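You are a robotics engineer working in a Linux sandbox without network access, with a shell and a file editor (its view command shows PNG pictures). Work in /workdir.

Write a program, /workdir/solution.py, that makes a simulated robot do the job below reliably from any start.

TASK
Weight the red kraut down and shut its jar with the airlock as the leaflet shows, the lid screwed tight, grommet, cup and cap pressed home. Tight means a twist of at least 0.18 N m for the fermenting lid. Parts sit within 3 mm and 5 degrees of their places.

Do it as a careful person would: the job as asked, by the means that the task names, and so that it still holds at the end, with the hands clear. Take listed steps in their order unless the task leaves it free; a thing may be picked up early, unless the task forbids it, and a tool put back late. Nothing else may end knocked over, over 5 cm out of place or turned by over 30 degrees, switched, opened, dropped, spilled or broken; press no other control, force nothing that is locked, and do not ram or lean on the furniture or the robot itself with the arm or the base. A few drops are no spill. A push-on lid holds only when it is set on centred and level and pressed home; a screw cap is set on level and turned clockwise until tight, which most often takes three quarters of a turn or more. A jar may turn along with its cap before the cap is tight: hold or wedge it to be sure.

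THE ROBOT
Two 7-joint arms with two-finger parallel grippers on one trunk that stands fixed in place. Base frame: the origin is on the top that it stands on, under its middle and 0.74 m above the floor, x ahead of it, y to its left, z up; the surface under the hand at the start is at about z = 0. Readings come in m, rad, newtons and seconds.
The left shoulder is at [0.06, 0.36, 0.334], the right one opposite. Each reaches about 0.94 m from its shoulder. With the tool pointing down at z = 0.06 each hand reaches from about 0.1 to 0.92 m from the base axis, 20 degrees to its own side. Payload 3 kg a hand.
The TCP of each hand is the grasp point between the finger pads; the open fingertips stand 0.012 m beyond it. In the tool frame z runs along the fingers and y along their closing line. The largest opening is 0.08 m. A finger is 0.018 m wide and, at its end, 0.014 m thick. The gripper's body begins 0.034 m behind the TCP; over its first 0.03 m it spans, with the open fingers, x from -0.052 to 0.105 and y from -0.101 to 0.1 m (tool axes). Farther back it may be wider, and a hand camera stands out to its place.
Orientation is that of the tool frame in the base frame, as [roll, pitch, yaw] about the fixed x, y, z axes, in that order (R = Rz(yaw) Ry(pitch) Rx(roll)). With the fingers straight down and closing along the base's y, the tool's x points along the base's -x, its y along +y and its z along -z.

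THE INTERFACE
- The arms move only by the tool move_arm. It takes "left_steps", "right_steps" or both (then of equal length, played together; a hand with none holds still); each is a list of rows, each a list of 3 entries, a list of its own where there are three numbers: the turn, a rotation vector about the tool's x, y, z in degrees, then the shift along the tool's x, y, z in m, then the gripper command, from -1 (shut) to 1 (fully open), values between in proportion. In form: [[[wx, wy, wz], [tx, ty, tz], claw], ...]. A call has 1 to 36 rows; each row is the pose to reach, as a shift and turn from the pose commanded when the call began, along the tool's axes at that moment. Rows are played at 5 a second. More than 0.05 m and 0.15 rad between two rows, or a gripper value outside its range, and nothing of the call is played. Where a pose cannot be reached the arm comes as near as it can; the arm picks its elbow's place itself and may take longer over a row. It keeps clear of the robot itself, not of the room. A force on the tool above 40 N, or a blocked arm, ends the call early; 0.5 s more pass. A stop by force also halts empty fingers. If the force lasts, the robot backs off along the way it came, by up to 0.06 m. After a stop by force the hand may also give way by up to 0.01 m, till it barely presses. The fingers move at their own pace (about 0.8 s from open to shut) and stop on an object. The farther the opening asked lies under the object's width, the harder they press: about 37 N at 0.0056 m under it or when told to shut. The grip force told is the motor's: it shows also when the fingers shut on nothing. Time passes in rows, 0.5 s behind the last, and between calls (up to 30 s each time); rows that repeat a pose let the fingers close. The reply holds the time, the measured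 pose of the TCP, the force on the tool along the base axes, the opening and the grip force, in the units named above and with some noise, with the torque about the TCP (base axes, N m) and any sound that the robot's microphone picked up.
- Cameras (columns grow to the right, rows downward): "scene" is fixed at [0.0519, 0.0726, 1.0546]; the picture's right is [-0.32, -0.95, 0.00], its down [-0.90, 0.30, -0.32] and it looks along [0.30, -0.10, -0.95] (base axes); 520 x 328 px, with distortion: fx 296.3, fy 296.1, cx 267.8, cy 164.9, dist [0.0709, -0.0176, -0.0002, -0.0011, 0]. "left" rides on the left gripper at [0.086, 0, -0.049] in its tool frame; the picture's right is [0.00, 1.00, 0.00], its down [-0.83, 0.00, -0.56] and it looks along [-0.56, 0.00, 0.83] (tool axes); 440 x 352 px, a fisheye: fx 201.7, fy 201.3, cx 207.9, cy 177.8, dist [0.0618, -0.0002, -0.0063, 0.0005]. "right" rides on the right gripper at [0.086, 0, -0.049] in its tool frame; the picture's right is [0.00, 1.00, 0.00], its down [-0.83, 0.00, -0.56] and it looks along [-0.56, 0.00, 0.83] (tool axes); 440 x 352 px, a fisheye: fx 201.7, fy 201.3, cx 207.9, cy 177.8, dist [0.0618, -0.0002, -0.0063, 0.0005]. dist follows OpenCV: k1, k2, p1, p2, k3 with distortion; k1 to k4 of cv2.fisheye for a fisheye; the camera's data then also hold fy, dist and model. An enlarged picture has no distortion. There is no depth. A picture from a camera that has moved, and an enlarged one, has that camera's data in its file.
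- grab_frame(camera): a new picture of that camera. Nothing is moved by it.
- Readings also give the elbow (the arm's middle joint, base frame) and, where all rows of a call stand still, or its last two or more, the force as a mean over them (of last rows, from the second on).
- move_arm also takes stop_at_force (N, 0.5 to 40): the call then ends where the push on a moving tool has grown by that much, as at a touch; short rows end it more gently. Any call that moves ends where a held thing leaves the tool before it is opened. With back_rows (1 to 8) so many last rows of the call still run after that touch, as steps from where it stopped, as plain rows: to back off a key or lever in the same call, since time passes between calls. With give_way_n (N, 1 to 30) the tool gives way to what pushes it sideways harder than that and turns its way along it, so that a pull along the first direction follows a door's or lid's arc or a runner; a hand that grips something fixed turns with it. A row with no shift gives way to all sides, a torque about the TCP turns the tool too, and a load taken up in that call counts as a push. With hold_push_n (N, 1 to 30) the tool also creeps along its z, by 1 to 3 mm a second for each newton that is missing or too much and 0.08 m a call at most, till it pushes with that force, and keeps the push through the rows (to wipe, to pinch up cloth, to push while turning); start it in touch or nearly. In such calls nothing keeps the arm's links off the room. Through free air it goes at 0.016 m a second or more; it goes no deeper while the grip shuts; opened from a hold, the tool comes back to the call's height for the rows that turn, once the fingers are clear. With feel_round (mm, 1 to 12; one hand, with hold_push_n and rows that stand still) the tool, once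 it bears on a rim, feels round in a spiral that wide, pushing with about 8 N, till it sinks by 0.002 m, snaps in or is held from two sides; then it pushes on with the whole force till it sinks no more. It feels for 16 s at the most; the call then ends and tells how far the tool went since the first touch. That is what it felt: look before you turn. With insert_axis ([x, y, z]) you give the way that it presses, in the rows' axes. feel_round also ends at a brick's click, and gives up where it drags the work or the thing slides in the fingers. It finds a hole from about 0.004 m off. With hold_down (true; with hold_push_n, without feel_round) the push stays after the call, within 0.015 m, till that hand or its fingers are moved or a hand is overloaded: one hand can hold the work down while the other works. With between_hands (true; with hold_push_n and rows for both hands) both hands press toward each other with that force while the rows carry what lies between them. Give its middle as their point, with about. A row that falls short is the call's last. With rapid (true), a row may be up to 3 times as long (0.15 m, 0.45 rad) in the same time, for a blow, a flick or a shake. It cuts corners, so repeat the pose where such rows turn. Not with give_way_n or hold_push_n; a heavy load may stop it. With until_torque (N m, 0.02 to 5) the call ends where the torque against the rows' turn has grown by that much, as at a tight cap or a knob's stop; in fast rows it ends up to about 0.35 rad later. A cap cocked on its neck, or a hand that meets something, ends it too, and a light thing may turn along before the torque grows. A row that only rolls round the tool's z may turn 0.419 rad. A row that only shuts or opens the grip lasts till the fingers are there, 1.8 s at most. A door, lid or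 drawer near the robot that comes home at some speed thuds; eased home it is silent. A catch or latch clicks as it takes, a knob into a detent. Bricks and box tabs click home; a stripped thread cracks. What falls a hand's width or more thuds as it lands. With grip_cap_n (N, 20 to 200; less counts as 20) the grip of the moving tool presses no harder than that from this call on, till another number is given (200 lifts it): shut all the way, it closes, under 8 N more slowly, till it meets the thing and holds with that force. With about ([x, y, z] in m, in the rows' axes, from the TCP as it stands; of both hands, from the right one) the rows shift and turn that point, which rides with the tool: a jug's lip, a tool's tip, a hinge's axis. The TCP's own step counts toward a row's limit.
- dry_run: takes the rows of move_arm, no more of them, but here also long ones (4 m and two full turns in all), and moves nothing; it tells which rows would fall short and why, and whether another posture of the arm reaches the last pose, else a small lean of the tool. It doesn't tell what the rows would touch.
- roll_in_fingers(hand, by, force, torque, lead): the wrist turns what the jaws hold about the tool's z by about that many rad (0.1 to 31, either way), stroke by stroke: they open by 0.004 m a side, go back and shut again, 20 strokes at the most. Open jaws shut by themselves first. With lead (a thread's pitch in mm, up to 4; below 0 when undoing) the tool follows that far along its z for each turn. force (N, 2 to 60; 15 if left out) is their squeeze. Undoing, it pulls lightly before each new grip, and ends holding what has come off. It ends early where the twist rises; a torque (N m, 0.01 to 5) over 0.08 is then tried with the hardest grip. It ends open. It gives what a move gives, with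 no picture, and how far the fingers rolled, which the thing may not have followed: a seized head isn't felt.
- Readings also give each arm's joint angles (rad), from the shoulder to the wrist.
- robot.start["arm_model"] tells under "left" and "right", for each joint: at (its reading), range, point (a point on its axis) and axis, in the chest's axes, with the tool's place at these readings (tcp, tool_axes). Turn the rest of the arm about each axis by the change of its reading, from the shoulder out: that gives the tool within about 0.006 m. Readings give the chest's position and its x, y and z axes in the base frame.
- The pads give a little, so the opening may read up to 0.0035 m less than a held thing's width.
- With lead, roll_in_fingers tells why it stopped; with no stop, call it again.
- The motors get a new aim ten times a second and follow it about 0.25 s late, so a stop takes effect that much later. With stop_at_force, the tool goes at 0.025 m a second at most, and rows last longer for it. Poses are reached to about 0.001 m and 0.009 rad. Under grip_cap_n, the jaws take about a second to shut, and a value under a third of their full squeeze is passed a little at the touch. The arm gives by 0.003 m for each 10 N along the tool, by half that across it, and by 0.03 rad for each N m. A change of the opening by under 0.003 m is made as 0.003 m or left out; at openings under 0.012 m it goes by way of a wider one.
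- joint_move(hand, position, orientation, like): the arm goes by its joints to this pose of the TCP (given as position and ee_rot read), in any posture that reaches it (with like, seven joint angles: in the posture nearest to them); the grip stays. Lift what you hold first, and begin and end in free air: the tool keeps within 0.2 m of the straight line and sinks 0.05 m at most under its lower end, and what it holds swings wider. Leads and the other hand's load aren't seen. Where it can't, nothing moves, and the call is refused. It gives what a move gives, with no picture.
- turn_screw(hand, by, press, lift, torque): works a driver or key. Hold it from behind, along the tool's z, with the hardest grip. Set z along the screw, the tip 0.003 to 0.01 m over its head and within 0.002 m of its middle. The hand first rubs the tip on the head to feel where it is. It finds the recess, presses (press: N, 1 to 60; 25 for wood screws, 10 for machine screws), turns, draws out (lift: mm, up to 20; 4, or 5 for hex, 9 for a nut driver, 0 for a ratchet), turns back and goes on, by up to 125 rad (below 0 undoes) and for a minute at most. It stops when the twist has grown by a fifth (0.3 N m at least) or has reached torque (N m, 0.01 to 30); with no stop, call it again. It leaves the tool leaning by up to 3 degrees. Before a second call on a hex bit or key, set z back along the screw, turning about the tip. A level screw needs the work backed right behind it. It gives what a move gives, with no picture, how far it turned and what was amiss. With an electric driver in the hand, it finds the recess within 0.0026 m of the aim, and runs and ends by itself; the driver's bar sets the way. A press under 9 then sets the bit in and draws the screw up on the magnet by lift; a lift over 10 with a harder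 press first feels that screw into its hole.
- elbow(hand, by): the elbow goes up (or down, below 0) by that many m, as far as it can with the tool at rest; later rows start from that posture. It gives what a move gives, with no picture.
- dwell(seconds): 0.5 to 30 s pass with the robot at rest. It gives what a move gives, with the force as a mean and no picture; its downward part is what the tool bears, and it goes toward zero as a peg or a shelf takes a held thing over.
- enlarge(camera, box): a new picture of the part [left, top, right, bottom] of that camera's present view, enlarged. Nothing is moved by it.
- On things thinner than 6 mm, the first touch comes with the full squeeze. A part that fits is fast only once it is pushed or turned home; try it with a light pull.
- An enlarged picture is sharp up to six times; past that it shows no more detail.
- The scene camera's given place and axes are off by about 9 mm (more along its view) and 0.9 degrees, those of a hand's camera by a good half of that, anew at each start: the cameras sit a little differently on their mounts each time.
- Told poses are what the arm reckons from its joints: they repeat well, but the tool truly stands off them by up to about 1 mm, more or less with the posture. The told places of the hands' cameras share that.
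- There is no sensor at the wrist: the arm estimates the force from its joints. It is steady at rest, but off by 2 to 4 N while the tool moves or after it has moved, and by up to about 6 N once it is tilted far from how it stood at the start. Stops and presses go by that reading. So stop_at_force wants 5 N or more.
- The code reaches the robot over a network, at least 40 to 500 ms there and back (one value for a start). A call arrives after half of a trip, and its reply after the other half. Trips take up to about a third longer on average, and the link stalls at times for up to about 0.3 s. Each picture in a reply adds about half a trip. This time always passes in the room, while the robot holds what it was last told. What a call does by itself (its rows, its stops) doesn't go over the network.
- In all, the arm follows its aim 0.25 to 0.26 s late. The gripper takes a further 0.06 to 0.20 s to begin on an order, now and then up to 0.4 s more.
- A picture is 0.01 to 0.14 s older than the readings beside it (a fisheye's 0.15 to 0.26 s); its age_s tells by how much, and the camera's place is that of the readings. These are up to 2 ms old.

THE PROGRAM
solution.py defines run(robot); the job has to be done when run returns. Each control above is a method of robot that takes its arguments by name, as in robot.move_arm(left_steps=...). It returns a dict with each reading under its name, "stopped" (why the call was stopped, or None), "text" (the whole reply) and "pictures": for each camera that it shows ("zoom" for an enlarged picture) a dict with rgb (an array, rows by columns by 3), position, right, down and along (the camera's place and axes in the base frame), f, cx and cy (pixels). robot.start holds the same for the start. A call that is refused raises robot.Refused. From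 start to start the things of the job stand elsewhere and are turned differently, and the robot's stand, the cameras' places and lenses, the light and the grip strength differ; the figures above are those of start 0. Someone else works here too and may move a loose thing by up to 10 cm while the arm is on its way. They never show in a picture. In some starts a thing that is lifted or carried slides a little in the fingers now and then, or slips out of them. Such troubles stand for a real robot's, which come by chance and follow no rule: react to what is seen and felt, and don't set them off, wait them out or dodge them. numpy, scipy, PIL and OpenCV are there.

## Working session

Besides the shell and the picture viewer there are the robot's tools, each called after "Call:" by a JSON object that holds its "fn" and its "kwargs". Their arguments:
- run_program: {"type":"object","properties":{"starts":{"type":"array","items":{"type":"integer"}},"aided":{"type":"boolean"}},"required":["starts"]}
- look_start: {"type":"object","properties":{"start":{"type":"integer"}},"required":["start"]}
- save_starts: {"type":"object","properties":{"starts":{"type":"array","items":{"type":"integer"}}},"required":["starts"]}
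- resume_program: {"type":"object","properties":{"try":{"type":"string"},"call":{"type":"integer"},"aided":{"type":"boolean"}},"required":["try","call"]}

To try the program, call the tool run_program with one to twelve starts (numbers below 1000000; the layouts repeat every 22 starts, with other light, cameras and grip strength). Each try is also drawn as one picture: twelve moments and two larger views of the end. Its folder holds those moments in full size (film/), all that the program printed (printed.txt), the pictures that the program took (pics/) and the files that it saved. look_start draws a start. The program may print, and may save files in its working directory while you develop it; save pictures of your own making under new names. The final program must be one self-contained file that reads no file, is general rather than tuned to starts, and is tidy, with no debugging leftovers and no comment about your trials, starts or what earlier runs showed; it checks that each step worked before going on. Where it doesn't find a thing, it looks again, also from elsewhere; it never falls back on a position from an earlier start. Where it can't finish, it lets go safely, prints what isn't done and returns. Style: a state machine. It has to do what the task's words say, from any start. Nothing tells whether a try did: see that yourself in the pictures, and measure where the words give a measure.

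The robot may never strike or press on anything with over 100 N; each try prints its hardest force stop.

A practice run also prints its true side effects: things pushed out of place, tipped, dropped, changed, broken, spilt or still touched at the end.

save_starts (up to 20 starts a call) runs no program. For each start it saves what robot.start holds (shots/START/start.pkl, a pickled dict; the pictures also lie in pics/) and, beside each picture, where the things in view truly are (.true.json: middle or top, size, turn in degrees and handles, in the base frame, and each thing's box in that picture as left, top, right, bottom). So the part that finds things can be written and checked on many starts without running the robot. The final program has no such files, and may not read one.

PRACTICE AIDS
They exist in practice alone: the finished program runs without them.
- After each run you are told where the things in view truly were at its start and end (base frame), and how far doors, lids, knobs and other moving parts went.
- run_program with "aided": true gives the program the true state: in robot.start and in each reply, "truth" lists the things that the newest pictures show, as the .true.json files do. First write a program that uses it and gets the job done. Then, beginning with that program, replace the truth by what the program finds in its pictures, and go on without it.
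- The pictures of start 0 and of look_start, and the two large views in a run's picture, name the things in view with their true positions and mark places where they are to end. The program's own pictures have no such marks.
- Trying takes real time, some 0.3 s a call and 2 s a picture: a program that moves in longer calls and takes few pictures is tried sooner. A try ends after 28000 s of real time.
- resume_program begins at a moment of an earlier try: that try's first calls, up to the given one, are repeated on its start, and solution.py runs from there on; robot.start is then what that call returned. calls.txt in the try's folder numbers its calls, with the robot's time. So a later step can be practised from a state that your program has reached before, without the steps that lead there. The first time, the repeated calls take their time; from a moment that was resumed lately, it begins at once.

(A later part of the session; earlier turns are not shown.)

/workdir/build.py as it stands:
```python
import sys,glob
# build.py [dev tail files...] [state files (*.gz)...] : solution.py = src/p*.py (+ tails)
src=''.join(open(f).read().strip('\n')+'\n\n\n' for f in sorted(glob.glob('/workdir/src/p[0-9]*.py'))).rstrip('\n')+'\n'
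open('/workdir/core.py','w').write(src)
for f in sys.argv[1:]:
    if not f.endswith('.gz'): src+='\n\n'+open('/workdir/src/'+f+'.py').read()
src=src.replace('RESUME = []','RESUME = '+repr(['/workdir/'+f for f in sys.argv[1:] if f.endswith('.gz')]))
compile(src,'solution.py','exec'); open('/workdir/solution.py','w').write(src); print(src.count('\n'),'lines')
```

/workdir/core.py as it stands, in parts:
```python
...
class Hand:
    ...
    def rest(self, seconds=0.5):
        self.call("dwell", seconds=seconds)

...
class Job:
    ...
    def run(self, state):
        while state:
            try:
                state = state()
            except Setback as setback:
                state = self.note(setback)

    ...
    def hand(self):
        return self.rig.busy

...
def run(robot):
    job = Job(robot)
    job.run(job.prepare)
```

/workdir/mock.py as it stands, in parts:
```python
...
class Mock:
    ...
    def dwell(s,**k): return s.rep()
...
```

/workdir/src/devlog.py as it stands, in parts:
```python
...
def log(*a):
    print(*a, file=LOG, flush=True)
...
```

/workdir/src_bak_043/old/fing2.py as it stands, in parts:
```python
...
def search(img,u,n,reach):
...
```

Call:
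{"fn": "run_program", "kwargs": {"starts": [49,50,66,69,75,83,85,70], "aided": true}}

```text
start 49: the program ran to its end; ended at 1082 s after 709 calls; force stops 0; side effects: none; picture: runs/053_start49/film.png
truly, at the start (base frame, m): kraut jar middle [0.219, 0.024, 0.061], turned 87.0 degrees; packing disc middle [0.169, 0.258, 0.025], turned -117.0 degrees; pickling weight middle [0.293, 0.338, 0.024], turned -106.0 degrees; jar seal middle [0.314, 0.201, 0.015], turned -80.0 degrees; airlock bell middle [0.425, -0.098, 0.01], turned -8.0 degrees; fermenting lid middle [0.265, -0.196, 0.03], turned 38.0 degrees; rubber grommet middle [0.478, -0.251, 0.01], turned -113.0 degrees; airlock cup middle [0.282, -0.328, 0.028], turned 12.0 degrees; airlock cap middle [0.434, -0.324, 0.023], turned 76.0 degrees; kraut jar leaflet middle [0.58, 0.009, 0.133], turned -93.0 degrees; kraut jar parts board middle [0.315, -0.23, 0.015], turned -90.0 degrees; kraut jar parts board middle [0.286, 0.274, 0.005], turned -88.0 degrees
truly, at the end (base frame, m): kraut jar middle [0.219, 0.02, 0.061], turned 77.0 degrees; packing disc middle [0.218, 0.02, 0.103], turned -87.0 degrees; pickling weight middle [0.218, 0.02, 0.106], turned -131.0 degrees; airlock bell middle [0.22, 0.02, 0.191], turned 16.0 degrees; fermenting lid middle [0.219, 0.02, 0.128], turned -112.0 degrees; rubber grommet middle [0.219, 0.02, 0.148], turned -119.0 degrees; airlock cup middle [0.219, 0.02, 0.174], turned -19.0 degrees; airlock cap middle [0.219, 0.02, 0.204], turned 81.0 degrees; blue t-shirt middle [0.285, -0.566, 0.028], its own corners (two of the hem, then the upper outer ends) [[0.222, -0.548, 0.002], [0.251, -0.635, 0.002], [0.281, -0.662, 0.001], [0.241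, -0.484, 0.001]], the middle of its top edge [0.385, -0.587, 0.002], 20% lying open; kraut jar parts board middle [0.286, 0.274, 0.005], turned -88.0 degrees; kraut jar parts board middle [0.315, -0.23, 0.015], turned -90.0 degrees
grommet: it does not go down to its seat
grommet: it does not go down to its seat
Done: the kraut is weighted down and the jar is shut with its airlock.
calls 709 cpu 79

start 50: the program ran to its end; ended at 1257 s after 756 calls; force stops 0; side effects: none; picture: runs/053_start50/film.png
truly, at the start (base frame, m): kraut jar middle [0.202, -0.067, 0.061], turned 83.0 degrees; packing disc middle [0.328, 0.098, 0.025], turned 67.0 degrees; pickling weight middle [0.199, 0.193, 0.024], turned -76.0 degrees; jar seal middle [0.399, 0.247, 0.015], turned 179.0 degrees; airlock bell middle [0.3, -0.462, 0.009], turned -179.0 degrees; fermenting lid middle [0.24, -0.3, 0.03], turned -90.0 degrees; rubber grommet middle [0.432, -0.252, 0.02], turned 28.0 degrees; airlock cup middle [0.356, -0.31, 0.028], turned -154.0 degrees; airlock cap middle [0.337, -0.258, 0.023], turned 1.0 degrees; kraut jar leaflet middle [0.587, -0.077, 0.133], turned -88.0 degrees; blue t-shirt middle [0.285, -0.666, 0.028], its own corners (two of the hem, then the upper outer ends) [[0.222, -0.648, 0.002], [0.251, -0.735, 0.002], [0.281, -0.762, 0.001], [0.241, -0.584, 0.001]], the middle of its top edge [0.385, -0.687, 0.002], 20% lying open; kraut jar parts board middle [0.315, -0.33, 0.015], turned -90.0 degrees; kraut jar parts board middle [0.294, 0.174, 0.005], turned -95.0 degrees
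truly, at the end (base frame, m): kraut jar middle [0.202, -0.068, 0.061], turned 84.0 degrees; packing disc middle [0.202, -0.068, 0.103], turned 133.0 degrees; airlock bell middle [0.202, -0.068, 0.191], turned 118.0 degrees; fermenting lid middle [0.202, -0.068, 0.129], turned 25.0 degrees; rubber grommet middle [0.202, -0.068, 0.149], turned 54.0 degrees; airlock cup middle [0.202, -0.068, 0.174], turned -36.0 degrees; airlock cap middle [0.202, -0.068, 0.204], turned 66.0 degrees; kraut jar parts board middle [0.315, -0.332, 0.015], turned -90.0 degrees; blue t-shirt middle [0.285, -0.666, 0.028], its own corners (two of the hem, then the upper outer ends) [[0.222, -0.648, 0.002], [0.251, -0.735, 0.002], [0.281, -0.762, 0.001], [0.241, -0.584, 0.001]], the middle of its top edge [0.385, -0.687, 0.002], 20% lying open
bell: the fingers met something on the way
bell: it slipped out of the fingers
Done: the kraut is weighted down and the jar is shut with its airlock.
calls 756 cpu 106

start 66: the program ran to its end; ended at 1005 s after 665 calls; force stops 0; side effects: none; picture: runs/053_start66/film.png
truly, at the start (base frame, m): kraut jar middle [0.203, -0.033, 0.061], turned 104.0 degrees; packing disc middle [0.189, 0.237, 0.025], turned -22.0 degrees; pickling weight middle [0.391, 0.299, 0.024], turned 140.0 degrees; jar seal middle [0.381, 0.149, 0.015], turned 173.0 degrees; airlock bell middle [0.321, -0.121, 0.029], turned 38.0 degrees; fermenting lid middle [0.274, -0.221, 0.03], turned 112.0 degrees; rubber grommet middle [0.257, -0.387, 0.01], turned 78.0 degrees; airlock cup middle [0.391, -0.134, 0.028], turned -114.0 degrees; airlock cap middle [0.405, -0.231, 0.023], turned 75.0 degrees; kraut jar leaflet middle [0.57, 0.0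, 0.133], turned -90.0 degrees; kraut jar parts board middle [0.315, -0.23, 0.015], turned -90.0 degrees; kraut jar parts board middle [0.315, 0.23, 0.005], turned -90.0 degrees
truly, at the end (base frame, m): kraut jar middle [0.203, -0.033, 0.061], turned 105.0 degrees; packing disc middle [0.204, -0.034, 0.103], turned 16.0 degrees; pickling weight middle [0.204, -0.034, 0.106], turned 66.0 degrees; airlock bell middle [0.203, -0.033, 0.191], turned 107.0 degrees; fermenting lid middle [0.203, -0.033, 0.129], turned -45.0 degrees; rubber grommet middle [0.203, -0.033, 0.149], turned -74.0 degrees; airlock cup middle [0.203, -0.033, 0.174], turned 12.0 degrees; airlock cap middle [0.203, -0.033, 0.204], turned 74.0 degrees; blue t-shirt middle [0.285, -0.566, 0.028], its own corners (two of the hem, then the upper outer ends) [[0.222, -0.548, 0.002], [0.251, -0.635, 0.002], [0.281, -0.662, 0.001], [0.241, -0.484, 0.001]], the middle of its top edge [0.385, -0.587, 0.002], 20% lying open; kraut jar parts board middle [0.315, 0.23, 0.005], turned -90.0 degrees; kraut jar parts board middle [0.315, -0.23, 0.015], turned -90.0 degrees
grommet: the fingers did not close on it
Done: the kraut is weighted down and the jar is shut with its airlock.
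calls 665 cpu 80

start 69: the program ran to its end; ended at 1093 s after 649 calls; force stops 0; side effects: none; picture: runs/053_start69/film.png
truly, at the start (base frame, m): kraut jar middle [0.346, -0.004, 0.061], turned 89.0 degrees; pickling weight middle [0.291, 0.327, 0.024], turned 159.0 degrees; jar seal middle [0.349, 0.195, 0.015], turned -156.0 degrees; airlock bell middle [0.376, -0.231, 0.029], turned -143.0 degrees; fermenting lid middle [0.271, -0.177, 0.03], turned -155.0 degrees; rubber grommet middle [0.336, -0.291, 0.02], turned 158.0 degrees; airlock cup middle [0.359, -0.352, 0.024], turned -90.0 degrees; airlock cap middle [0.467, -0.334, 0.019], turned 145.0 degrees; kraut jar leaflet middle [0.587, -0.022, 0.133], turned -89.0 degrees; blue t-shirt middle [0.285, -0.566, 0.028], its own corners (two of the hem, then the upper outer ends) [[0.222, -0.548, 0.002], [0.251, -0.635, 0.002], [0.281, -0.662, 0.001], [0.241, -0.484, 0.001]], the middle of its top edge [0.385, -0.587, 0.002], 20% lying open; kraut jar parts board middle [0.315, -0.23, 0.015], turned -90.0 degrees
truly, at the end (base frame, m): kraut jar middle [0.347, -0.005, 0.061], turned 89.0 degrees; packing disc middle [0.348, -0.005, 0.103], turned -74.0 degrees; pickling weight middle [0.348, -0.004, 0.106], turned -161.0 degrees; fermenting lid middle [0.347, -0.005, 0.128], turned 18.0 degrees; rubber grommet middle [0.347, -0.005, 0.148], turned -153.0 degrees; airlock cup middle [0.347, -0.005, 0.174], turned -16.0 degrees; airlock cap middle [0.347, -0.005, 0.204], turned -169.0 degrees; blue t-shirt middle [0.285, -0.566, 0.028], its own corners (two of the hem, then the upper outer ends) [[0.222, -0.548, 0.002], [0.251, -0.635, 0.002], [0.281, -0.662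, 0.001], [0.241, -0.484, 0.001]], the middle of its top edge [0.385, -0.587, 0.002], 20% lying open; kraut jar parts board middle [0.315, 0.23, 0.005], turned -90.0 degrees; kraut jar parts board middle [0.315, -0.23, 0.015], turned -90.0 degrees
Done: the kraut is weighted down and the jar is shut with its airlock.
calls 649 cpu 73

start 75: the program ran to its end; ended at 902 s after 646 calls; force stops 0; side effects: none; picture: runs/053_start75/film.png
truly, at the start (base frame, m): kraut jar middle [0.307, 0.003, 0.061], turned -76.0 degrees; packing disc middle [0.159, 0.237, 0.025], turned -82.0 degrees; pickling weight middle [0.281, 0.353, 0.024], turned -66.0 degrees; jar seal middle [0.359, 0.192, 0.015], turned 177.0 degrees; airlock bell middle [0.35, -0.307, 0.029], turned -72.0 degrees; fermenting lid middle [0.246, -0.175, 0.03], turned -178.0 degrees; rubber grommet middle [0.261, -0.344, 0.02], turned 163.0 degrees; airlock cup middle [0.367, -0.064, 0.018], turned -111.0 degrees; airlock cap middle [0.407, -0.27, 0.023], turned 84.0 degrees; kraut jar leaflet middle [0.591, 0.02, 0.133], turned -90.0 degrees; kraut jar parts board middle [0.309, -0.238, 0.015], turned -89.0 degrees; blue t-shirt middle [0.285, -0.566, 0.028], its own corners (two of the hem, then the upper outer ends) [[0.222, -0.548, 0.002], [0.251, -0.635, 0.002], [0.281, -0.662, 0.001], [0.241, -0.484, 0.001]], the middle of its top edge [0.385, -0.587, 0.002], 20% lying open
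truly, at the end (base frame, m): kraut jar middle [0.308, 0.003, 0.061], turned -75.0 degrees; airlock bell middle [0.308, 0.003, 0.191], turned -57.0 degrees; fermenting lid middle [0.308, 0.003, 0.128], turned 38.0 degrees; rubber grommet middle [0.308, 0.003, 0.149], turned -128.0 degrees; airlock cup middle [0.308, 0.003, 0.174], turned -41.0 degrees; airlock cap middle [0.308, 0.003, 0.204], turned 154.0 degrees; blue t-shirt middle [0.285, -0.566, 0.028], its own corners (two of the hem, then the upper outer ends) [[0.222, -0.548, 0.002], [0.251, -0.635, 0.002], [0.281, -0.662, 0.001], [0.241, -0.484, 0.001]], the middle of its top edge [0.385, -0.587, 0.002], 20% lying open; kraut jar parts board middle [0.3, 0.259, 0.005], turned -83.0 degrees; kraut jar parts board middle [0.309, -0.238, 0.015], turned -89.0 degrees
cap: it does not go down to its seat
Done: the kraut is weighted down and the jar is shut with its airlock.
calls 646 cpu 75

start 83: the program ran to its end; ended at 1056 s after 726 calls; force stops 0; side effects: none; picture: runs/053_start83/film.png
truly, at the start (base frame, m): kraut jar middle [0.234, -0.01, 0.061], turned 124.0 degrees; packing disc middle [0.215, 0.145, 0.025], turned -19.0 degrees; pickling weight middle [0.317, 0.329, 0.024], turned 35.0 degrees; jar seal middle [0.346, 0.153, 0.015], turned -97.0 degrees; airlock bell middle [0.441, -0.189, 0.029], turned 80.0 degrees; fermenting lid middle [0.24, -0.2, 0.03], turned -90.0 degrees; rubber grommet middle [0.269, -0.381, 0.01], turned 73.0 degrees; airlock cup middle [0.402, -0.161, 0.028], turned -77.0 degrees; airlock cap middle [0.455, -0.312, 0.023], turned -13.0 degrees; kraut jar leaflet middle [0.583, -0.016, 0.133], turned -91.0 degrees; kraut jar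 parts board middle [0.315, -0.23, 0.015], turned -90.0 degrees; blue t-shirt middle [0.285, -0.566, 0.028], its own corners (two of the hem, then the upper outer ends) [[0.222, -0.548, 0.002], [0.251, -0.635, 0.002], [0.281, -0.662, 0.001], [0.241, -0.484, 0.001]], the middle of its top edge [0.385, -0.587, 0.002], 20% lying open
truly, at the end (base frame, m): kraut jar middle [0.234, -0.01, 0.061], turned 125.0 degrees; airlock bell middle [0.234, -0.011, 0.191], turned 86.0 degrees; fermenting lid middle [0.234, -0.01, 0.128], turned 107.0 degrees; rubber grommet middle [0.234, -0.01, 0.149], turned -84.0 degrees; airlock cup middle [0.234, -0.01, 0.174], turned -56.0 degrees; airlock cap middle [0.234, -0.01, 0.204], turned -28.0 degrees; blue t-shirt middle [0.285, -0.566, 0.028], its own corners (two of the hem, then the upper outer ends) [[0.222, -0.548, 0.002], [0.251, -0.635, 0.002], [0.281, -0.662, 0.001], [0.241, -0.484, 0.001]], the middle of its top edge [0.385, -0.587, 0.002], 20% lying open; kraut jar parts board middle [0.309, 0.235, 0.005], turned -90.0 degrees
grommet: the fingers did not close on it
grommet: it slipped out of the fingers
grommet: the fingers did not close on it
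Done: the kraut is weighted down and the jar is shut with its airlock.
calls 726 cpu 103

start 85: the program ran to its end; ended at 929 s after 670 calls; force stops 0; side effects: none; picture: runs/053_start85/film.png
truly, at the start (base frame, m): kraut jar middle [0.257, 0.022, 0.061], turned 147.0 degrees; packing disc middle [0.173, 0.223, 0.025], turned -176.0 degrees; pickling weight middle [0.286, 0.249, 0.024], turned -102.0 degrees; jar seal middle [0.393, 0.318, 0.015], turned 177.0 degrees; airlock bell middle [0.37, -0.306, 0.029], turned -109.0 degrees; fermenting lid middle [0.284, -0.151, 0.03], turned 128.0 degrees; rubber grommet middle [0.403, -0.137, 0.02], turned 83.0 degrees; airlock cup middle [0.478, -0.333, 0.024], turned 32.0 degrees; airlock cap middle [0.449, -0.262, 0.023], turned 57.0 degrees; kraut jar leaflet middle [0.57, 0.0, 0.133], turned -90.0 degrees; kraut jar parts board middle [0.315, -0.23, 0.015], turned -90.0 degrees
truly, at the end (base frame, m): kraut jar middle [0.258, 0.02, 0.061], turned 147.0 degrees; airlock bell middle [0.258, 0.02, 0.191], turned -39.0 degrees; fermenting lid middle [0.258, 0.02, 0.128], turned -1.0 degrees; rubber grommet middle [0.258, 0.02, 0.149], turned 67.0 degrees; airlock cup middle [0.258, 0.02, 0.174], turned 4.0 degrees; airlock cap middle [0.258, 0.02, 0.204], turned 72.0 degrees; blue t-shirt middle [0.285, -0.566, 0.028], its own corners (two of the hem, then the upper outer ends) [[0.222, -0.548, 0.002], [0.251, -0.635, 0.002], [0.281, -0.662, 0.001], [0.241, -0.484, 0.001]], the middle of its top edge [0.385, -0.587, 0.002], 20% lying open; kraut jar parts board middle [0.294, 0.238, 0.005], turned -90.0 degrees; kraut jar parts board middle [0.315, -0.23, 0.015], turned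 -90.0 degrees
Done: the kraut is weighted down and the jar is shut with its airlock.
calls 670 cpu 69

start 70: the program ran to its end; ended at 1021 s after 626 calls; force stops 0; side effects: none; picture: runs/053_start70/film.png
truly, at the start (base frame, m): kraut jar middle [0.269, -0.009, 0.061], turned -91.0 degrees; packing disc middle [0.152, 0.237, 0.022], turned 100.0 degrees; pickling weight middle [0.284, 0.318, 0.024], turned -7.0 degrees; jar seal middle [0.397, 0.141, 0.015], turned 113.0 degrees; airlock bell middle [0.319, -0.165, 0.029], turned -31.0 degrees; fermenting lid middle [0.236, -0.204, 0.03], turned -89.0 degrees; rubber grommet middle [0.423, -0.201, 0.02], turned 150.0 degrees; airlock cup middle [0.409, -0.262, 0.028], turned 135.0 degrees; airlock cap middle [0.343, -0.31, 0.023], turned -86.0 degrees; kraut jar leaflet middle [0.577, 0.064, 0.133], turned -92.0 degrees; kraut jar parts board middle [0.311, -0.233, 0.015], turned -89.0 degrees; kraut jar parts board middle [0.315, 0.23, 0.005], turned -90.0 degrees
truly, at the end (base frame, m): kraut jar middle [0.27, -0.009, 0.061], turned -90.0 degrees; airlock bell middle [0.27, -0.009, 0.191], turned -31.0 degrees; fermenting lid middle [0.27, -0.009, 0.128], turned 67.0 degrees; rubber grommet middle [0.27, -0.009, 0.149], turned 151.0 degrees; airlock cup middle [0.27, -0.009, 0.174], turned 11.0 degrees; airlock cap middle [0.27, -0.009, 0.204], turned -51.0 degrees; blue t-shirt middle [0.285, -0.566, 0.028], its own corners (two of the hem, then the upper outer ends) [[0.222, -0.548, 0.002], [0.251, -0.635, 0.002], [0.281, -0.662, 0.001], [0.241, -0.484, 0.001]], the middle of its top edge [0.385, -0.587, 0.002], 20% lying open; kraut jar parts board middle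 [0.311, -0.234, 0.015], turned -89.0 degrees; kraut jar parts board middle [0.315, 0.23, 0.005], turned -90.0 degrees
Done: the kraut is weighted down and the jar is shut with its airlock.
calls 626 cpu 71
```

```bash
cd /workdir && cp -r src src_bak_053 && cat > sm <<'E'
#!/bin/bash
for r in runs/$1_*; do echo -n "${r#runs/} "; grep -E "^== (press|bed|ease)|heard|FELT" $r/log.txt | sed -e 's/.*hold_push_n=\([0-9.]*\).*heard: \([a-z, ]*\).*/\1:\2/' -e 's/.*dwell.*heard: /rest:/' -e 's/^ *#\([0-9]*\) .*heard: \([a-z, ]*\).*/#\1:\2/' -e 's/ cpu.*//' -e 's/^== //' -e 's/^ *FELT /f/' -e 's/^press //' | cut -c1-40 | tr '\n' '|'; echo; done
E
chmod +x sm; ./sm 053; for r in runs/053_*; do echo $r; grep -E "torque grew" $r/log.txt | sed -e 's/ *#\([0-9]*\).* Tz\([-0-9.]*\) .*/\1:\2/' | tr '\n' ' '; echo; done; grep -A3 "torque grew" runs/053_start49/log.txt | tail -12 | cut -c1-330
```

```text
053_start49 bed seal|f0.6|f-0.4|grommet|14:snap|f-0.5|cup|14:snap|f-0.7|cap|18:snap|f0.5|
053_start50 bed seal|f0.5|f-0.0|grommet|12:snap|f-0.4|cup|18:snap|f-0.9|cap|18:snap|f0.7|
053_start66 bed seal|f0.3|f-0.4|grommet|10:snap|f-0.1|cup|18:snap|f-0.6|cap|18:snap|f0.9|
053_start69 bed seal|f0.4|f-0.3|grommet|18:snap|f-0.2|cup|20:snap|f-0.2|cap|18:snap, pop|rest:snap|f0.9|
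053_start70 bed seal|f0.1|f-0.0|grommet|10:snap|f0.1|cup|20:snap|f-0.5|cap|16:snap|f1.1|
053_start75 bed seal|f0.5|f-0.1|grommet|20:snap|f-0.1|cup|18:snap|f-0.2|cap|12:snap|f1.2|
053_start83 bed seal|f0.1|f-0.1|grommet|22:snap|f-0.1|cup|20:snap|f-0.4|cap|14:snap|f1.1|
053_start85 bed seal|f-1.9|bed seal|f0.6|f-0.1|grommet|16:snap|f-0.1|cup|18:snap|f-0.2|cap|12:snap|f1.0|
runs/053_start49
292:0.17 307:0.17 336:-0.13 345:-0.32 350:-0.01 
runs/053_start50
275:0.17 302:0.18 329:-0.23 334:0.01 339:-0.07 
runs/053_start66
308:0.03 312:-0.06 316:0.17 
runs/053_start69
304:0.21 347:0.03 352:-0.18 357:0.06 
runs/053_start70
288:0.17 332:0.25 337:0.20 342:0.04 
runs/053_start75
300:0.02 304:-0.02 308:-0.21 
runs/053_start83
278:0.39 316:0.10 321:0.06 326:0.15 
runs/053_start85
303:0.08 313:0.29 328:0.09 353:0.09 358:0.01 363:0.01 
  #336 t516 l move 35r [ 0.  0. 87.] [0. 0. 1.] c0 until_torque=0.27 -> [219.6  21.4 140.7] F[-0.6  1.8  4.6] Tz-0.13 w46.6 g31 stopped in row 2 (left hand): the torque grew by the amount asked; the commanded pose is now the measured one
  #338 t518 l move 1r [0. 0. 0.] [ 0. -0.  4.] c0 -> [219.2  20.9 140.3] F[-1.1  3.9  9. ] Tz0.45 w46.5 g31 
  #340 t521 l move 1r [0. 0. 0.] [ 0.   0.  -1.3] c0 -> [219.3  20.6 140.4] F[-4.   2.8  7. ] Tz-0.09 w46.5 g31 
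  #341 t523 l move 7r [ 0.  0. 10.] [0.  0.  0.1] c0 until_torque=0.27 -> [219.3  20.7 140.3] F[0.2 0.7 0.3] Tz0.29 w46.6 g32 
--
  #345 t528 l move 7r [ 0.  0. 10.] [0.  0.  0.1] c0 until_torque=0.27 -> [219.5  20.4 140.4] F[-1.4 -2.2 -1.4] Tz-0.32 w46.5 g32 stopped in row 2 (left hand): the torque grew by the amount asked; the commanded pose is now the measured one
  #347 t530 l move 1r [0. 0. 0.] [-0.  0.  4.] c0 -> [219.2  20.  140.5] F[-1.9  3.6 10.3] Tz-0.45 w46.5 g31 
  #349 t532 l move 1r [0. 0. 0.] [ 0.  -0.  -0.6] c0 -> [219.2  19.7 140.5] F[-1.1  0.6  8.3] Tz-0.10 w46.5 g31 
  #350 t534 l move 7r [ 0.  0. 10.] [0.  0.  0.1] c0 until_torque=0.27 -> [219.2  20.3 140.6] F[ 1.6 -1.3  0. ] Tz-0.01 w46.5 g31 stopped in row 4 (left hand): the torque grew by the amount asked; the commanded pose is now the measured one
   FELT -0.4
  #351 t535 l move 3r [0. 0. 0.] [0. 0. 0.] c62 -> [219.1  20.1 140.5] F[-1.1  2.  -0.8] Tz0.01 w61.5 g0 
  #352 t537 l move 3r [0. 0. 0.] [ -0.1   0.  -40. ] c62 -> [218.9  19.9 180.8] F[ 0.2  0.9 -0.6] Tz-0.14 w61.5 g0 
```

```bash
cd /workdir && for r in 053_start49 053_start75; do grep -B9 "does not go down" runs/$r/log.txt | ./sq 190; done | head -48; grep -B7 "did not close" runs/053_start83/log.txt runs/053_start66/log.txt -h | ./sq 190
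```

```text
 F53 measure grommet v[74] foot [ 477.9 -250.7 69.7] tilt 0.2 moved [-0.4 -0.2 -0.2] 0.2deg q0.92 o0.70 err [-0.1 0.3 -0.3] tilt 0 
== set_on grommet cpu46 
 #388 t596 l join -> [275.2 53.6 199.3] F[-0.9 0.4 0.1] Tz-0.09 w25.1 g3 
 F54 measure lid v[76] foot [219.1 21.1 108.7] tilt 0.0 moved [ 0.2 0.2 -0.3] 0.0deg q0.95 o0.95 err [0.1 0.1 0.7] tilt 0 
 #393 t601 l move 3r [ 0. -0. 0.1] [64.8 -0. 12.9] c24 -> [219.4 22. 186. ] F[-1. 1.1 -0.2] Tz-0.06 w26.6 g11 
 F55 measure grommet v[77] foot [219.7 21.6 158.9] tilt 0.1 moved [-0.6 -0.3 -1.9] 0.1deg q0.89 o0.68 err [-0.3 -0.4 0.9] tilt 0 
 F56 measure lid v[76, 78] foot [219.1 21.1 108.6] tilt 0.1 moved [-0. -0. -0.4] 0.1deg q0.87 o0.94 err [0. 0. 0.6] tilt 0 
 #397 t604 l move 1r [ 0.1 -0.1 -0. ] [-0.6 -0.1 6.1] c24 -> [220.3 21.3 180. ] F[-0.8 1.3 -1.1] Tz0.08 w26.6 g11 
 #399 t607 l move 6r [ 0.1 -0. 17. ] c24 stop_at_force=7 -> [220.3 21.2 175.1] F[-1.2 2.4 -0.2] Tz0.16 w26.6 g11 TOUCH r4
== note grommet cpu46 it does not go down to its seat
--
 #403 t612 l join -> [275.8 54.2 200.3] F[-0.9 1.4 -1. ] Tz-0.03 w26.6 g11 
 F58 measure lid v[81] foot [218.8 21.3 108.6] tilt 0.1 moved [-0.3 0.2 -0.4] 0.1deg q0.96 o0.95 err [-0.2 0.2 0.6] tilt 0 
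 #408 t615 l move 3r [ 0. -0. 0.1] [65.2 0.3 12.8] c24 -> [219.8 22. 188.4] F[ 0.1 1.9 -0.5] Tz-0.01 w26.6 g11 
 F59 measure grommet v[82] foot [218.6 21.4 158.8] tilt 0.5 moved [ 0.1 0.1 -2.5] 0.5deg q0.85 o0.70 err [-0.4 -0.6 0.8] tilt 1 
 F60 measure lid v[81, 83] foot [218.8 21.2 108.6] tilt 0.1 moved [ 0. -0.1 -0.4] 0.1deg q0.82 o0.94 err [-0.2 0.2 0.6] tilt 0 
 #412 t619 l move 1r [0.1 0.5 0. ] [-0.1 -0.1 5.5] c24 -> [218.9 22.1 181.9] F[-0.1 1.8 0. ] Tz-0.01 w26.6 g11 
 #414 t621 l move 1r [-0.3 -0.5 -0.3] c24 -> [220.7 21.3 183.2] F[-0.6 1.6 -0.2] Tz-0.17 w26.6 g11 
 #416 t623 l move 1r [0.3 0.5 0.5] c24 -> [219.9 22.1 182.2] F[-0.5 1.2 -1.3] Tz-0.16 w26.6 g11 
 #418 t626 l move 6r [-0.2 -0.1 16.9] c24 stop_at_force=7 -> [219.8 21.7 177.9] F[-0.8 1.8 -0.8] Tz-0.01 w26.6 g11 TOUCH r3
== note grommet cpu47 it does not go down to its seat
 F90 measure cap v[128] foot [ 407.6 -270.5 80.2] tilt 1.0 moved [ 0.4 -0.5 0.4] 0.7deg q0.95 o0.90 err [ 0.4 -0.4 -0.8] tilt 0 
== set_on cap cpu73 
 #577 t824 l join -> [372.6 2.3 251.6] F[ 2.8 -3.1 -0.2] Tz-0.07 w41.3 g16 
 F91 measure lid v[130] foot [308.4 2.4 109.3] tilt 0.0 moved [0.5 0.1 0.3] 0.0deg q0.99 o0.96 err [ 0.4 -0.6 1.3] tilt 0 
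 #582 t827 l move 3r [-0. -0. 0.2] [64.4 0. 13.6] c0 -> [308.2 1.6 239.1] F[ 1.8 -0.7 -1.2] Tz0.09 w41.3 g16 
 F92 measure cap v[131] foot [308.6 1.5 221.5] tilt 0.1 moved 0.0deg q0.93 o0.95 err [ 0.6 -0.5 -0.5] tilt 1 
 F93 measure lid v[130, 132] foot [308.4 2.4 109.3] tilt 0.1 moved [-0. -0. 0.3] 0.1deg q0.89 o0.94 err [ 0.3 -0.6 1.3] tilt 0 
 #586 t830 l move 1r [-0.1 -0.1 8. ] c0 -> [308.1 2.8 230.8] F[ 1.3 -0.5 0.2] Tz0.01 w41.3 g16 
 #588 t833 l move 9r [-0.2 -0.1 24.5] c0 stop_at_force=7 -> [308.6 2. 215.2] F[ 1.8 -0.4 1. ] Tz0.05 w41.3 g17 TOUCH r8
== note cap cpu73 it does not go down to its seat
 #377 t547 l join -> [ 253.3 -227. 99. ] F[ 0.1 -1.5 1.3] Tz0.05 w80.1 g0 
 #379 t549 l move 3r c35 -> [ 253.3 -227. 98.9] F[ 0.1 -1.6 1.3] Tz0.08 w34.7 g0 
 F54 measure grommet v[78] foot [ 295.8 -239.9 24.2] tilt 89.8 moved [ 0.2 -0.1 0. ] 0.2deg q0.90 o0.89 err [0.8 0.1 0.2] tilt 90 
 #382 t551 l move 2r [ 0.1 -0. 0.2] [-0.1 0. 40.1] c35 -> [ 265.5 -233.5 61.8] F[ 0.3 -1.5 1.1] Tz0.37 w34.7 g0 
 #384 t554 l move 6r [ 0. 0. 30.] c35 stop_at_force=8 -> [ 274.4 -238.4 32.9] F[ 1.4 -0.7 3.3] Tz0.04 w34.7 g0 
 #385 t556 l move 3r c24 grip_cap_n=20 -> [ 274.9 -238.3 33.1] F[ 1.6 -0.7 2.1] Tz0.01 w19.9 g17 stopped in row 3 (left hand): the held thing left the tool
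 #386 t558 l move 3r c24 -> [ 274.8 -238.3 33.2] F[ 1.5 -0.5 2.2] Tz0.01 w24.1 g0 
== note grommet cpu50 the fingers did not close on it
--
 #426 t628 l join -> [ 252.1 -229.5 98. ] F[-0.7 0.4 1.7] Tz-0.02 w79.4 g0 
 #428 t630 l move 3r c35 -> [ 252.1 -229.4 97.6] F[-0.5 0.5 1.4] Tz-0.05 w34.7 g0 
 F60 measure grommet v[86] foot [ 295.8 -240.8 23.6] tilt 89.9 moved [ 0.5 -0.4 0.2] 0.5deg q0.91 o0.88 err [ 0.8 -0.1 -0.3] tilt 90 
 #431 t632 l move 2r [0.1 0. 0.4] [-0.5 -0.2 40. ] c35 -> [ 265.4 -235.8 60.3] F[1.1 1.1 2.1] Tz0.38 w34.7 g0 
 #433 t635 l move 6r [ 0. 0. 30.] c35 stop_at_force=8 -> [ 274.4 -240. 32.8] F[ 1.7 -1.6 3. ] Tz0.27 w34.7 g0 
 #434 t636 l move 3r c24 grip_cap_n=20 -> [ 274.3 -239.8 32.5] F[ 1.9 -1.4 3.3] Tz0.27 w19.9 g18 stopped in row 3 (left hand): the held thing left the tool
 #435 t638 l move 3r c24 -> [ 274.2 -239.9 32.5] F[ 1.8 -1.5 3.3] Tz0.27 w19.9 g18 
== note grommet cpu63 the fingers did not close on it
--
 #338 t510 l join -> [ 284. -361.8 81.6] F[-0.9 -0.9 0.7] Tz0.15 w79.9 g0 
 #339 t513 l join -> [ 300.5 -362. 76.5] F[-1. -1.3 1.2] Tz0.18 w79.9 g0 
 #341 t515 l move 3r c22 -> [ 300.4 -362. 76.5] F[-1. -1.4 1.3] Tz0.18 w22.7 g0 
 F50 measure grommet v[73] foot [ 256.8 -386.5 19.9] tilt 178.5 moved [-0.2 0.3 -0.3] 0.8deg q0.82 o0.78 err [-0.1 0.8 -0.1] tilt 180 
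 #344 t517 l move 2r [-0.5 -0.3 -0.5] [-0. 0. 40.2] c22 -> [ 276.3 -375.7 47.4] F[-0.1 -2.2 0.8] Tz0.07 w22.7 g0 
 #346 t520 l move 6r [-0. -0. 30.] c22 stop_at_force=8 -> [ 258.5 -385.6 24.6] F[-0.5 -1.3 0.8] Tz0.13 w22.7 g0 
 #347 t522 l move 3r c12 grip_cap_n=20 -> [ 258.5 -385.6 24.6] F[-0.5 -1.3 0.6] Tz0.13 w11.9 g0 
== note grommet cpu44 the fingers did not close on it
```

```bash
cd /workdir && for r in 053_start69 053_start49 053_start66 053_start50; do echo $r; awk '/== press cap/{f=1} /== check cap/{f=0} f' runs/$r/log.txt | grep -E "hold_push|TOUCH|stop_at|heard|measure" | ./sq 150; done; python3 - <<'E'
import glob,re
import numpy as np
n=[0,0,0]
for f in sorted(glob.glob('runs/0[2-5]*/log.txt')):
    st=''; seq=[]
    for l in open(f):
        if l.startswith('=='):
            st=l.split()[1]
        m=re.search(r'move (\d+)r \[ *-?0\. +-?0\. +(\d+)\. *\].*until_torque',l)
        if m and st=='screw':
            r=re.search(r'stopped in row (\d+).*torque grew',l)
            seq.append((f'{m[2]}' if not r else f'S{int(r[1])*int(m[2])//int(m[1])}'))
    if seq and f[5:8]>='027': print(f[5:-8],' '.join(seq))
E
```

```text
053_start69
 F96 measure cap v[137] foot [347.3 -4.6 193.2] tilt 0.2 moved [ 0.1 -0.2 0.2] 0.2deg q0.98 o0.78 err [0.3 0.4 0.2] tilt 0 
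 #630 t1058 r move 10r [ 0. 0. 14.] c16 stop_at_force=6 -> [347.5 -3.9 230.3] F[1.1 0.9 1.9] Tz0.03 w16.0 g0 TOUCH r6
 #631 t1060 r move 7r [-0.5 0.1 0. ] c16 hold_push_n=7 -> [347.8 -4.1 230.1] F[-0.3 0.3 7.8] Tz0.00 w16.0 g0 
 #632 t1062 r move 7r [-0.4 -0.3 -0. ] c16 hold_push_n=10 -> [347.5 -4.2 230. ] F[0.1 0.9 9.5] Tz-0.04 w16.0 g0 
 #633 t1064 r move 7r [ 0. -0.2 0. ] c16 hold_push_n=12 -> [347.3 -3.7 230. ] F[-0.1 0.2 11.8] Tz-0.04 w16.0 g0 
 #634 t1067 r move 7r [-0.2 0.3 -0. ] c16 hold_push_n=14 -> [347.7 -3.8 229.9] F[-1. 0. 14.1] Tz-0.04 w16.0 g0 
 #635 t1069 r move 7r [-0.4 -0. -0. ] c16 hold_push_n=16 -> [347.1 -4. 229.8] F[ 0.1 0.9 15.6] Tz-0.09 w16.0 g0 
 #636 t1071 r move 7r [0.2 0.2 0. ] c16 hold_push_n=18 -> [347.3 -4.3 228.7] F[-3.8 -0.5 18.5] Tz-0.14 w16.0 g0 heard: snap, pop
 #637 dwell heard: snap
053_start49
 F109 measure cap v[147] foot [219. 20.7 192.5] tilt 0.2 moved [-0.2 -0.3 -0.1] 0.2deg q0.97 o0.92 err [ 0.1 -0.3 -0.5] tilt 0 
 #688 t1041 l move 10r [ 0. 0. 14.] c16 stop_at_force=6 -> [219.4 20.1 229.9] F[-0.5 1.1 1.7] Tz0.07 w15.8 g0 TOUCH r6
 #689 t1043 l move 7r [-0.1 -0.5 0. ] c16 hold_push_n=7 -> [218.9 20.5 229.7] F[0.3 1.6 7.3] Tz-0.03 w15.8 g0 
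 #690 t1045 l move 7r [0.3 0.2 0. ] c16 hold_push_n=10 -> [219.7 20.5 229.6] F[-1.6 1.3 10.2] Tz-0.01 w15.8 g0 
 #691 t1047 l move 7r [-0.4 0.1 -0. ] c16 hold_push_n=12 -> [219.1 20.3 229.6] F[-0.1 1.4 11.9] Tz-0.02 w15.8 g0 
 #692 t1049 l move 7r [0.2 0.1 0. ] c16 hold_push_n=14 -> [219.1 20.1 229.6] F[-0.1 2.6 12. ] Tz-0.02 w15.8 g0 
 #693 t1051 l move 7r [ 0.3 -0.1 0. ] c16 hold_push_n=16 -> [219.6 20.2 229.5] F[-2.7 3.4 15. ] Tz-0.02 w15.8 g0 
 #694 t1054 l move 7r [-0.3 -0.2 0. ] c16 hold_push_n=18 -> [219.4 20.3 228.3] F[-0.9 4.7 16.8] Tz0.09 w15.8 g0 heard: snap
053_start66
 F98 measure cap v[141] foot [203.5 -33.5 193. ] tilt 0.3 moved [ 0. -0.2 -0.1] 0.2deg q0.98 o0.79 err [ 0.5 0.5 -0. ] tilt 0 
 #644 t968 l move 10r [-0. 0. 14.] c16 stop_at_force=6 -> [203.6 -33.9 230.1] F[-0.9 -0.3 1.3] Tz0.16 w16.2 g0 TOUCH r7
 #645 t971 l move 7r [ 0.4 -0.3 0. ] c16 hold_push_n=7 -> [204. -33.6 230. ] F[-1.4 -0.6 5.6] Tz0.16 w16.2 g0 
 #646 t973 l move 7r [-0.1 -0.5 -0. ] c16 hold_push_n=10 -> [203.3 -33.8 229.9] F[-0.3 0.5 9.5] Tz0.15 w16.2 g0 
 #647 t975 l move 7r [0.1 0.2 0. ] c16 hold_push_n=12 -> [203.7 -33.9 229.8] F[-1.2 0.6 12.1] Tz0.15 w16.2 g0 
 #648 t977 l move 7r [ 0.1 -0.2 -0. ] c16 hold_push_n=14 -> [203.4 -34.1 229.8] F[-0.6 1.2 14.7] Tz0.14 w16.2 g0 
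 #649 t979 l move 7r [ 0.4 0. -0. ] c16 hold_push_n=16 -> [204. -34.1 229.7] F[-1.6 1.2 16.3] Tz0.12 w16.2 g0 
 #650 t981 l move 7r [ 0.3 -0.6 -0. ] c16 hold_push_n=18 -> [203.2 -33.3 228.7] F[ 0. -0.8 16.3] Tz0.08 w16.2 g0 heard: snap
053_start50
 F111 measure cap v[153] foot [203. -67.2 192.7] tilt 0.2 moved [ 0.1 -0.3 -0.1] 0.2deg q0.98 o0.82 err [ 0. 0.8 -1.3] tilt 0 
 #734 t1214 l move 10r [ 0.5 -0.3 13.9] c16 stop_at_force=6 -> [203.3 -68.1 229.8] F[ 0.3 -0.9 0.2] Tz-0.03 w16.0 g0 TOUCH r7
 #735 t1216 l move 7r [ 0.2 -0.4 0. ] c16 hold_push_n=7 -> [203.4 -67.5 229.7] F[ 0. -1.3 7.4] Tz-0.05 w16.0 g0 
 #736 t1218 l move 7r [-0.4 0.1 0. ] c16 hold_push_n=10 -> [203.2 -68. 229.6] F[ 1.2 -1.3 11. ] Tz-0.08 w16.0 g1 
 #737 t1220 l move 7r [ 0.1 -0. -0. ] c16 hold_push_n=12 -> [203.2 -68.3 229.5] F[ 1.1 0.1 12.8] Tz-0.09 w16.0 g0 
 #738 t1223 l move 7r [ 0.3 -0.3 -0. ] c16 hold_push_n=14 -> [203.2 -68.4 229.5] F[ 1.6 0.8 15.1] Tz-0.05 w16.0 g0 
 #739 t1225 l move 7r [ 0.4 -0.3 -0. ] c16 hold_push_n=16 -> [203.5 -67.9 229.3] F[ 1.6 -0.4 16.8] Tz-0.05 w16.0 g0 
 #740 t1227 l move 7r [-0.2 -0.2 -0. ] c16 hold_push_n=18 -> [203.4 -67.8 228.5] F[ 0.7 3.5 18. ] Tz0.00 w16.0 g0 heard: snap
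027_start13 87 S12 12 87 87 87 87 S24 12 S59 S2 S2
027_start15 87 87 87 87 S29 12 87 S77 S4 S2
027_start16 87 87 S9 S12 12 S52 12 S64 12 87 87 S47 S2 S2
027_start18 87 87 87 87 87 87 S29 S2 S4
027_start19 87 87 87 87 87 87 S29 S2 S4
027_start22 87 87 87 87 87 87 S17 12 87 S4 12 S4 S4 S2
027_start23 87 87 87 87 87 87 S7 12 S12 S4 S4 S4 S4 S2
027_start39 87 87 87 87 87 S87 12 S27 S6 S5
030_start24 87 87 S9 10 10 10 87 87 87 S79 S2 S2
030_start25 87 87 87 87 87 87 S29 S2 S4
030_start27 87 87 87 87 87 87 S29 10 10 S2 S4
030_start28 87 87 S62 10 10 10 87 87 S54 10 10 10 S29 S4 S4
030_start29 87 87 87 87 87 87 S29 S2 S2
030_start31 87 87 87 87 87 87 S29 S4 S4
030_start34 S7 10 10 10 87 87 87 S77 10 S7 10 10 10 87 S52 S2 10 S2
030_start36 87 87 87 87 87 87 S29 S4 S2
043_start44 87 87 87 87 87 87 S32 S4 S2
043_start49 87 87 S37 10 10 10 87 87 87 S54 S4 S2
043_start51 87 87 87 S37 10 10 10 S29 10 10 10 87 S82 S2 S2
043_start56 87 S64 10 10 10 87 87 87 87 S44 S2 S4
043_start58 87 87 87 87 87 87 S29 S2 S2
053_start49 87 87 87 87 S44 10 10 10 S12 10 10 10 87 S4 10 S2 S5
053_start50 S42 10 10 10 87 87 S22 10 10 10 87 87 S82 S2 S2
053_start66 87 87 87 87 87 87 S29 S2 S2
053_start69 S19 10 10 10 87 87 87 87 87 S67 S4 S4
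053_start70 S79 10 10 10 87 87 87 87 87 S9 S2 S4
053_start75 87 87 87 87 87 87 S27 S4 S4
053_start83 87 87 S62 10 10 10 87 87 87 S29 S2 S2
053_start85 87 87 87 87 S9 10 10 S7 10 10 10 S17 10 10 10 87 S7 S4 S2
```

```bash
cd /workdir && awk '/== set_on seal/{f=1} /== find lid/{f=0} f' runs/053_start85/log.txt | grep -v join | ./sq 170 | tail -48
```

```text
== set_on seal cpu27 
 F24 measure jar v[40] foot [256.5 22.7 0.8] tilt 0.2 moved [-0.2 0.1 0.8] 0.2deg q0.81 o0.11 err [-0.4 0.5 0.8] tilt 0 
 #158 t202 r move 3r [-0. -0. 0.2] [ 65. -30. 13.] c0 -> [293.7 43.7 148. ] F[-2.4 0.7 0.1] Tz0.05 w7.7 g20 
 F25 measure seal v[41] foot [256.4 22.5 134.1] tilt 0.2 moved [ 0.1 0.1 -0.1] 0.2deg q0.80 o0.90 err [-0.6 0.5 0.3] tilt 0 
 F26 measure jar v[40, 42] foot [256.4 22.6 0.7] tilt 0.2 moved [-0.1 -0.1 0.7] 0.2deg q0.66 o0.06 err [-0.5 0.5 0.7] tilt 0 
 #162 t205 r move 1r [-0.2 -0. -0. ] [0.1 0.2 8.1] c0 -> [293.4 44.3 139.6] F[-2. -0.2 0.5] Tz0.16 w7.7 g19 
 #164 t207 r move 2r [-0. -0. 4.] c0 stop_at_force=7 -> [293.5 44.4 136.2] F[-1.8 0.4 0.4] Tz0.11 w7.7 g20 
 LETGO above seat 8.2 off jar [0.3 0.2] tilt 0.2 lean 0
 #165 t208 r move 3r c15 grip_cap_n=200 -> [293.5 44.4 136.1] F[-2. 0.4 0.5] Tz0.10 w14.7 g0 
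 #166 t210 r move 4r [ 0. 0. -25.] c15 -> [293.4 43.8 161. ] F[-1.9 0.1 -1.4] Tz-0.11 w14.7 g0 
 #167 t211 r move 4r [ 0.1 0.4 -60. ] c15 -> [293.1 44.2 221.2] F[-1.4 -0.3 -0.9] Tz-0.17 w14.7 g0 
 #168 t213 r move 3r c80 -> [293.1 44.3 221.2] F[-1.5 -0.4 -1.1] Tz-0.17 w80.0 g0 
== check seal cpu27 
 F27 measure seal v[43, 45] foot [256.8 22.5 118.6] tilt 2.0 moved [ 0.4 -0.1 4.5] 2.0deg q0.84 o0.89 err [-0.4 0.5 0.9] tilt 2 
 F28 measure jar v[44, 46] foot [256.6 22.8 1.2] tilt 0.2 moved [0.2 0.2 1.2] 0.2deg q0.59 o0.06 err [-0.2 0.7 1.2] tilt 0 
 SITS seal True above seat 4.6 off jar [ 0.2 -0.3] tilt 2.0
== bed seal cpu28 
 F29 measure seal v[47] foot [257. 22.7 118.5] tilt 1.9 moved [ 0.3 0.2 -0.2] 0.1deg q0.88 o0.91 err [-0.2 0.7 0.7] tilt 2 
 #182 t228 r move 3r c80 -> [256.6 22.9 191.1] F[-0.7 -0.5 0.8] Tz0.06 w80.0 g0 
 #183 t229 r move 2r [-0.1 -0.3 44. ] c80 -> [256.4 22.4 147.4] F[-0.6 -0.7 1.2] Tz0.03 w80.0 g0 
 #185 t232 r move 10r [-0. -0. 14.] c80 stop_at_force=6 -> [256.5 22.9 141.4] F[-0.4 -0.3 3.1] Tz0.06 w80.0 g0 TOUCH r6
 #186 t240 r move 36r [-0. -0. 18.] c80 stop_at_force=30 -> [256.7 23.1 134.6] F[-0.2 0.5 2.4] Tz-0.01 w80.0 g0 TOUCH r33
 FELT -1.9
 #187 t241 r move 4r [ 0. 0. -50.] c80 -> [256.5 22.6 184.4] F[-1.2 -2.1 0. ] Tz0.01 w80.0 g0 
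== check seal cpu28 
 F30 measure seal v[48, 50] foot [256.6 22.4 119.6] tilt 1.9 moved [-0.4 -0.3 1. ] 0.5deg q0.93 o0.91 err [-0.5 0.4 0.9] tilt 2 
 F31 measure jar v[49, 51] foot [256.8 22.4 1.4] tilt 0.1 moved [-0. -0.6 1.4] 0.1deg q0.60 o0.06 err [-0.1 0.4 1.4] tilt 0 
 SITS seal True above seat 5.6 off jar [-0.2 0. ] tilt 1.9
== bed seal cpu29 
 F32 measure seal v[52] foot [256.5 22.7 119.1] tilt 1.7 moved [-0.1 0.2 -0.6] 0.2deg q0.88 o0.93 err [-0.7 0.7 0.3] tilt 2 
 #202 t260 r move 3r c80 -> [256.5 22.6 192. ] F[-0.8 -0.3 -0.2] Tz0.04 w80.0 g0 
 #203 t261 r move 2r [-0.2 0.1 44. ] c80 -> [255.4 22.7 147.8] F[ 0.3 -0.9 1.7] Tz0.06 w80.0 g0 
 #205 t264 r move 10r [-0. -0. 14.] c80 stop_at_force=6 -> [256.5 22.7 141.1] F[-0.7 -1.2 1.2] Tz0.16 w80.0 g0 TOUCH r7
 #206 t270 r move 36r [-0. -0. 18.] c80 stop_at_force=30 -> [256.7 23.1 137.1] F[-1.2 -0.2 1. ] Tz0.13 w80.0 g0 TOUCH r26
 FELT 0.6
 #207 t271 r move 4r [ 0. 0. -50.] c80 -> [256.1 22.9 186.7] F[-1.1 0.2 -1.4] Tz0.04 w80.0 g0 
== check seal cpu29 
 F33 measure seal v[53, 55] foot [256.9 23.2 114.9] tilt 0.1 moved [ 0.4 0.5 -4.7] 1.8deg q0.86 o0.90 err [-0.1 0.2 1.2] tilt 0 
 F34 measure jar v[54, 56] foot [256.8 22.4 0.5] tilt 0.1 moved [ 0.1 -0.3 0.5] 0.1deg q0.53 o0.05 err [-0.1 0.5 0.5] tilt 0 
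 SITS seal True above seat 0.9 off jar [0.1 0.8] tilt 0.1
```

```bash
cd /workdir && cat > src/probe.py <<'E'
def probe(job):
    job.rig.sounds[:] = ['snap', 'pop']; job.PATIENCE = 9; job.hand.rest(); job.hand.aim = job.hand.tool
    job.run(job.press)
E
python3 build.py devlog probe runs/030_start29/state_587.gz
```

```text
2088 lines
```

Call:
{"fn": "resume_program", "kwargs": {"try": "030_start29", "call": 587, "aided": true}}

```text
start 29: the program ran to its end; ended at 1514 s after 379 calls; force stops 0; side effects: none; picture: runs/054_start29/film.png
truly, at the start (base frame, m): kraut jar middle [0.312, 0.011, 0.061], turned 165.0 degrees; packing disc middle [0.191, 0.287, 0.025], turned 105.0 degrees; pickling weight middle [0.155, 0.182, 0.022], turned -93.0 degrees; jar seal middle [0.339, 0.224, 0.015], turned 116.0 degrees; airlock bell middle [0.447, -0.154, 0.029], turned 75.0 degrees; fermenting lid middle [0.24, -0.2, 0.03], turned -90.0 degrees; rubber grommet middle [0.344, -0.322, 0.02], turned -167.0 degrees; airlock cup middle [0.359, -0.21, 0.028], turned -47.0 degrees; airlock cap middle [0.457, -0.264, 0.023], turned -52.0 degrees; kraut jar leaflet middle [0.57, 0.0, 0.133], turned -90.0 degrees; kraut jar parts board middle [0.315, -0.23, 0.015], turned -90.0 degrees; kraut jar parts board middle [0.315, 0.23, 0.005], turned -90.0 degrees
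truly, at the end (base frame, m): kraut jar middle [0.313, 0.011, 0.061], turned 166.0 degrees; packing disc middle [0.314, 0.011, 0.103], turned -172.0 degrees; pickling weight middle [0.315, 0.011, 0.106], turned -74.0 degrees; fermenting lid middle [0.313, 0.011, 0.128], turned 144.0 degrees; rubber grommet middle [0.313, 0.011, 0.149], turned -129.0 degrees; airlock cup middle [0.313, 0.011, 0.174], turned -36.0 degrees; airlock cap middle [0.313, 0.011, 0.204], turned -19.0 degrees; blue t-shirt middle [0.285, -0.566, 0.028], its own corners (two of the hem, then the upper outer ends) [[0.222, -0.548, 0.002], [0.251, -0.635, 0.002], [0.281, -0.662, 0.001], [0.241, -0.484, 0.001]], the middle of its top edge [0.385, -0.587, 0.002], 20% lying open; kraut jar parts board middle [0.315, -0.23, 0.015], turned -90.0 degrees; kraut jar parts board middle [0.315, 0.23, 0.005], turned -90.0 degrees
cap: something has popped loose
cap: something has popped loose
cap: something has popped loose
cap: something has popped loose
cap: something has popped loose
cap: something has popped loose
cap: something has popped loose
Done: the kraut is weighted down and the jar is shut with its airlock.
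calls 966 cpu 37
```

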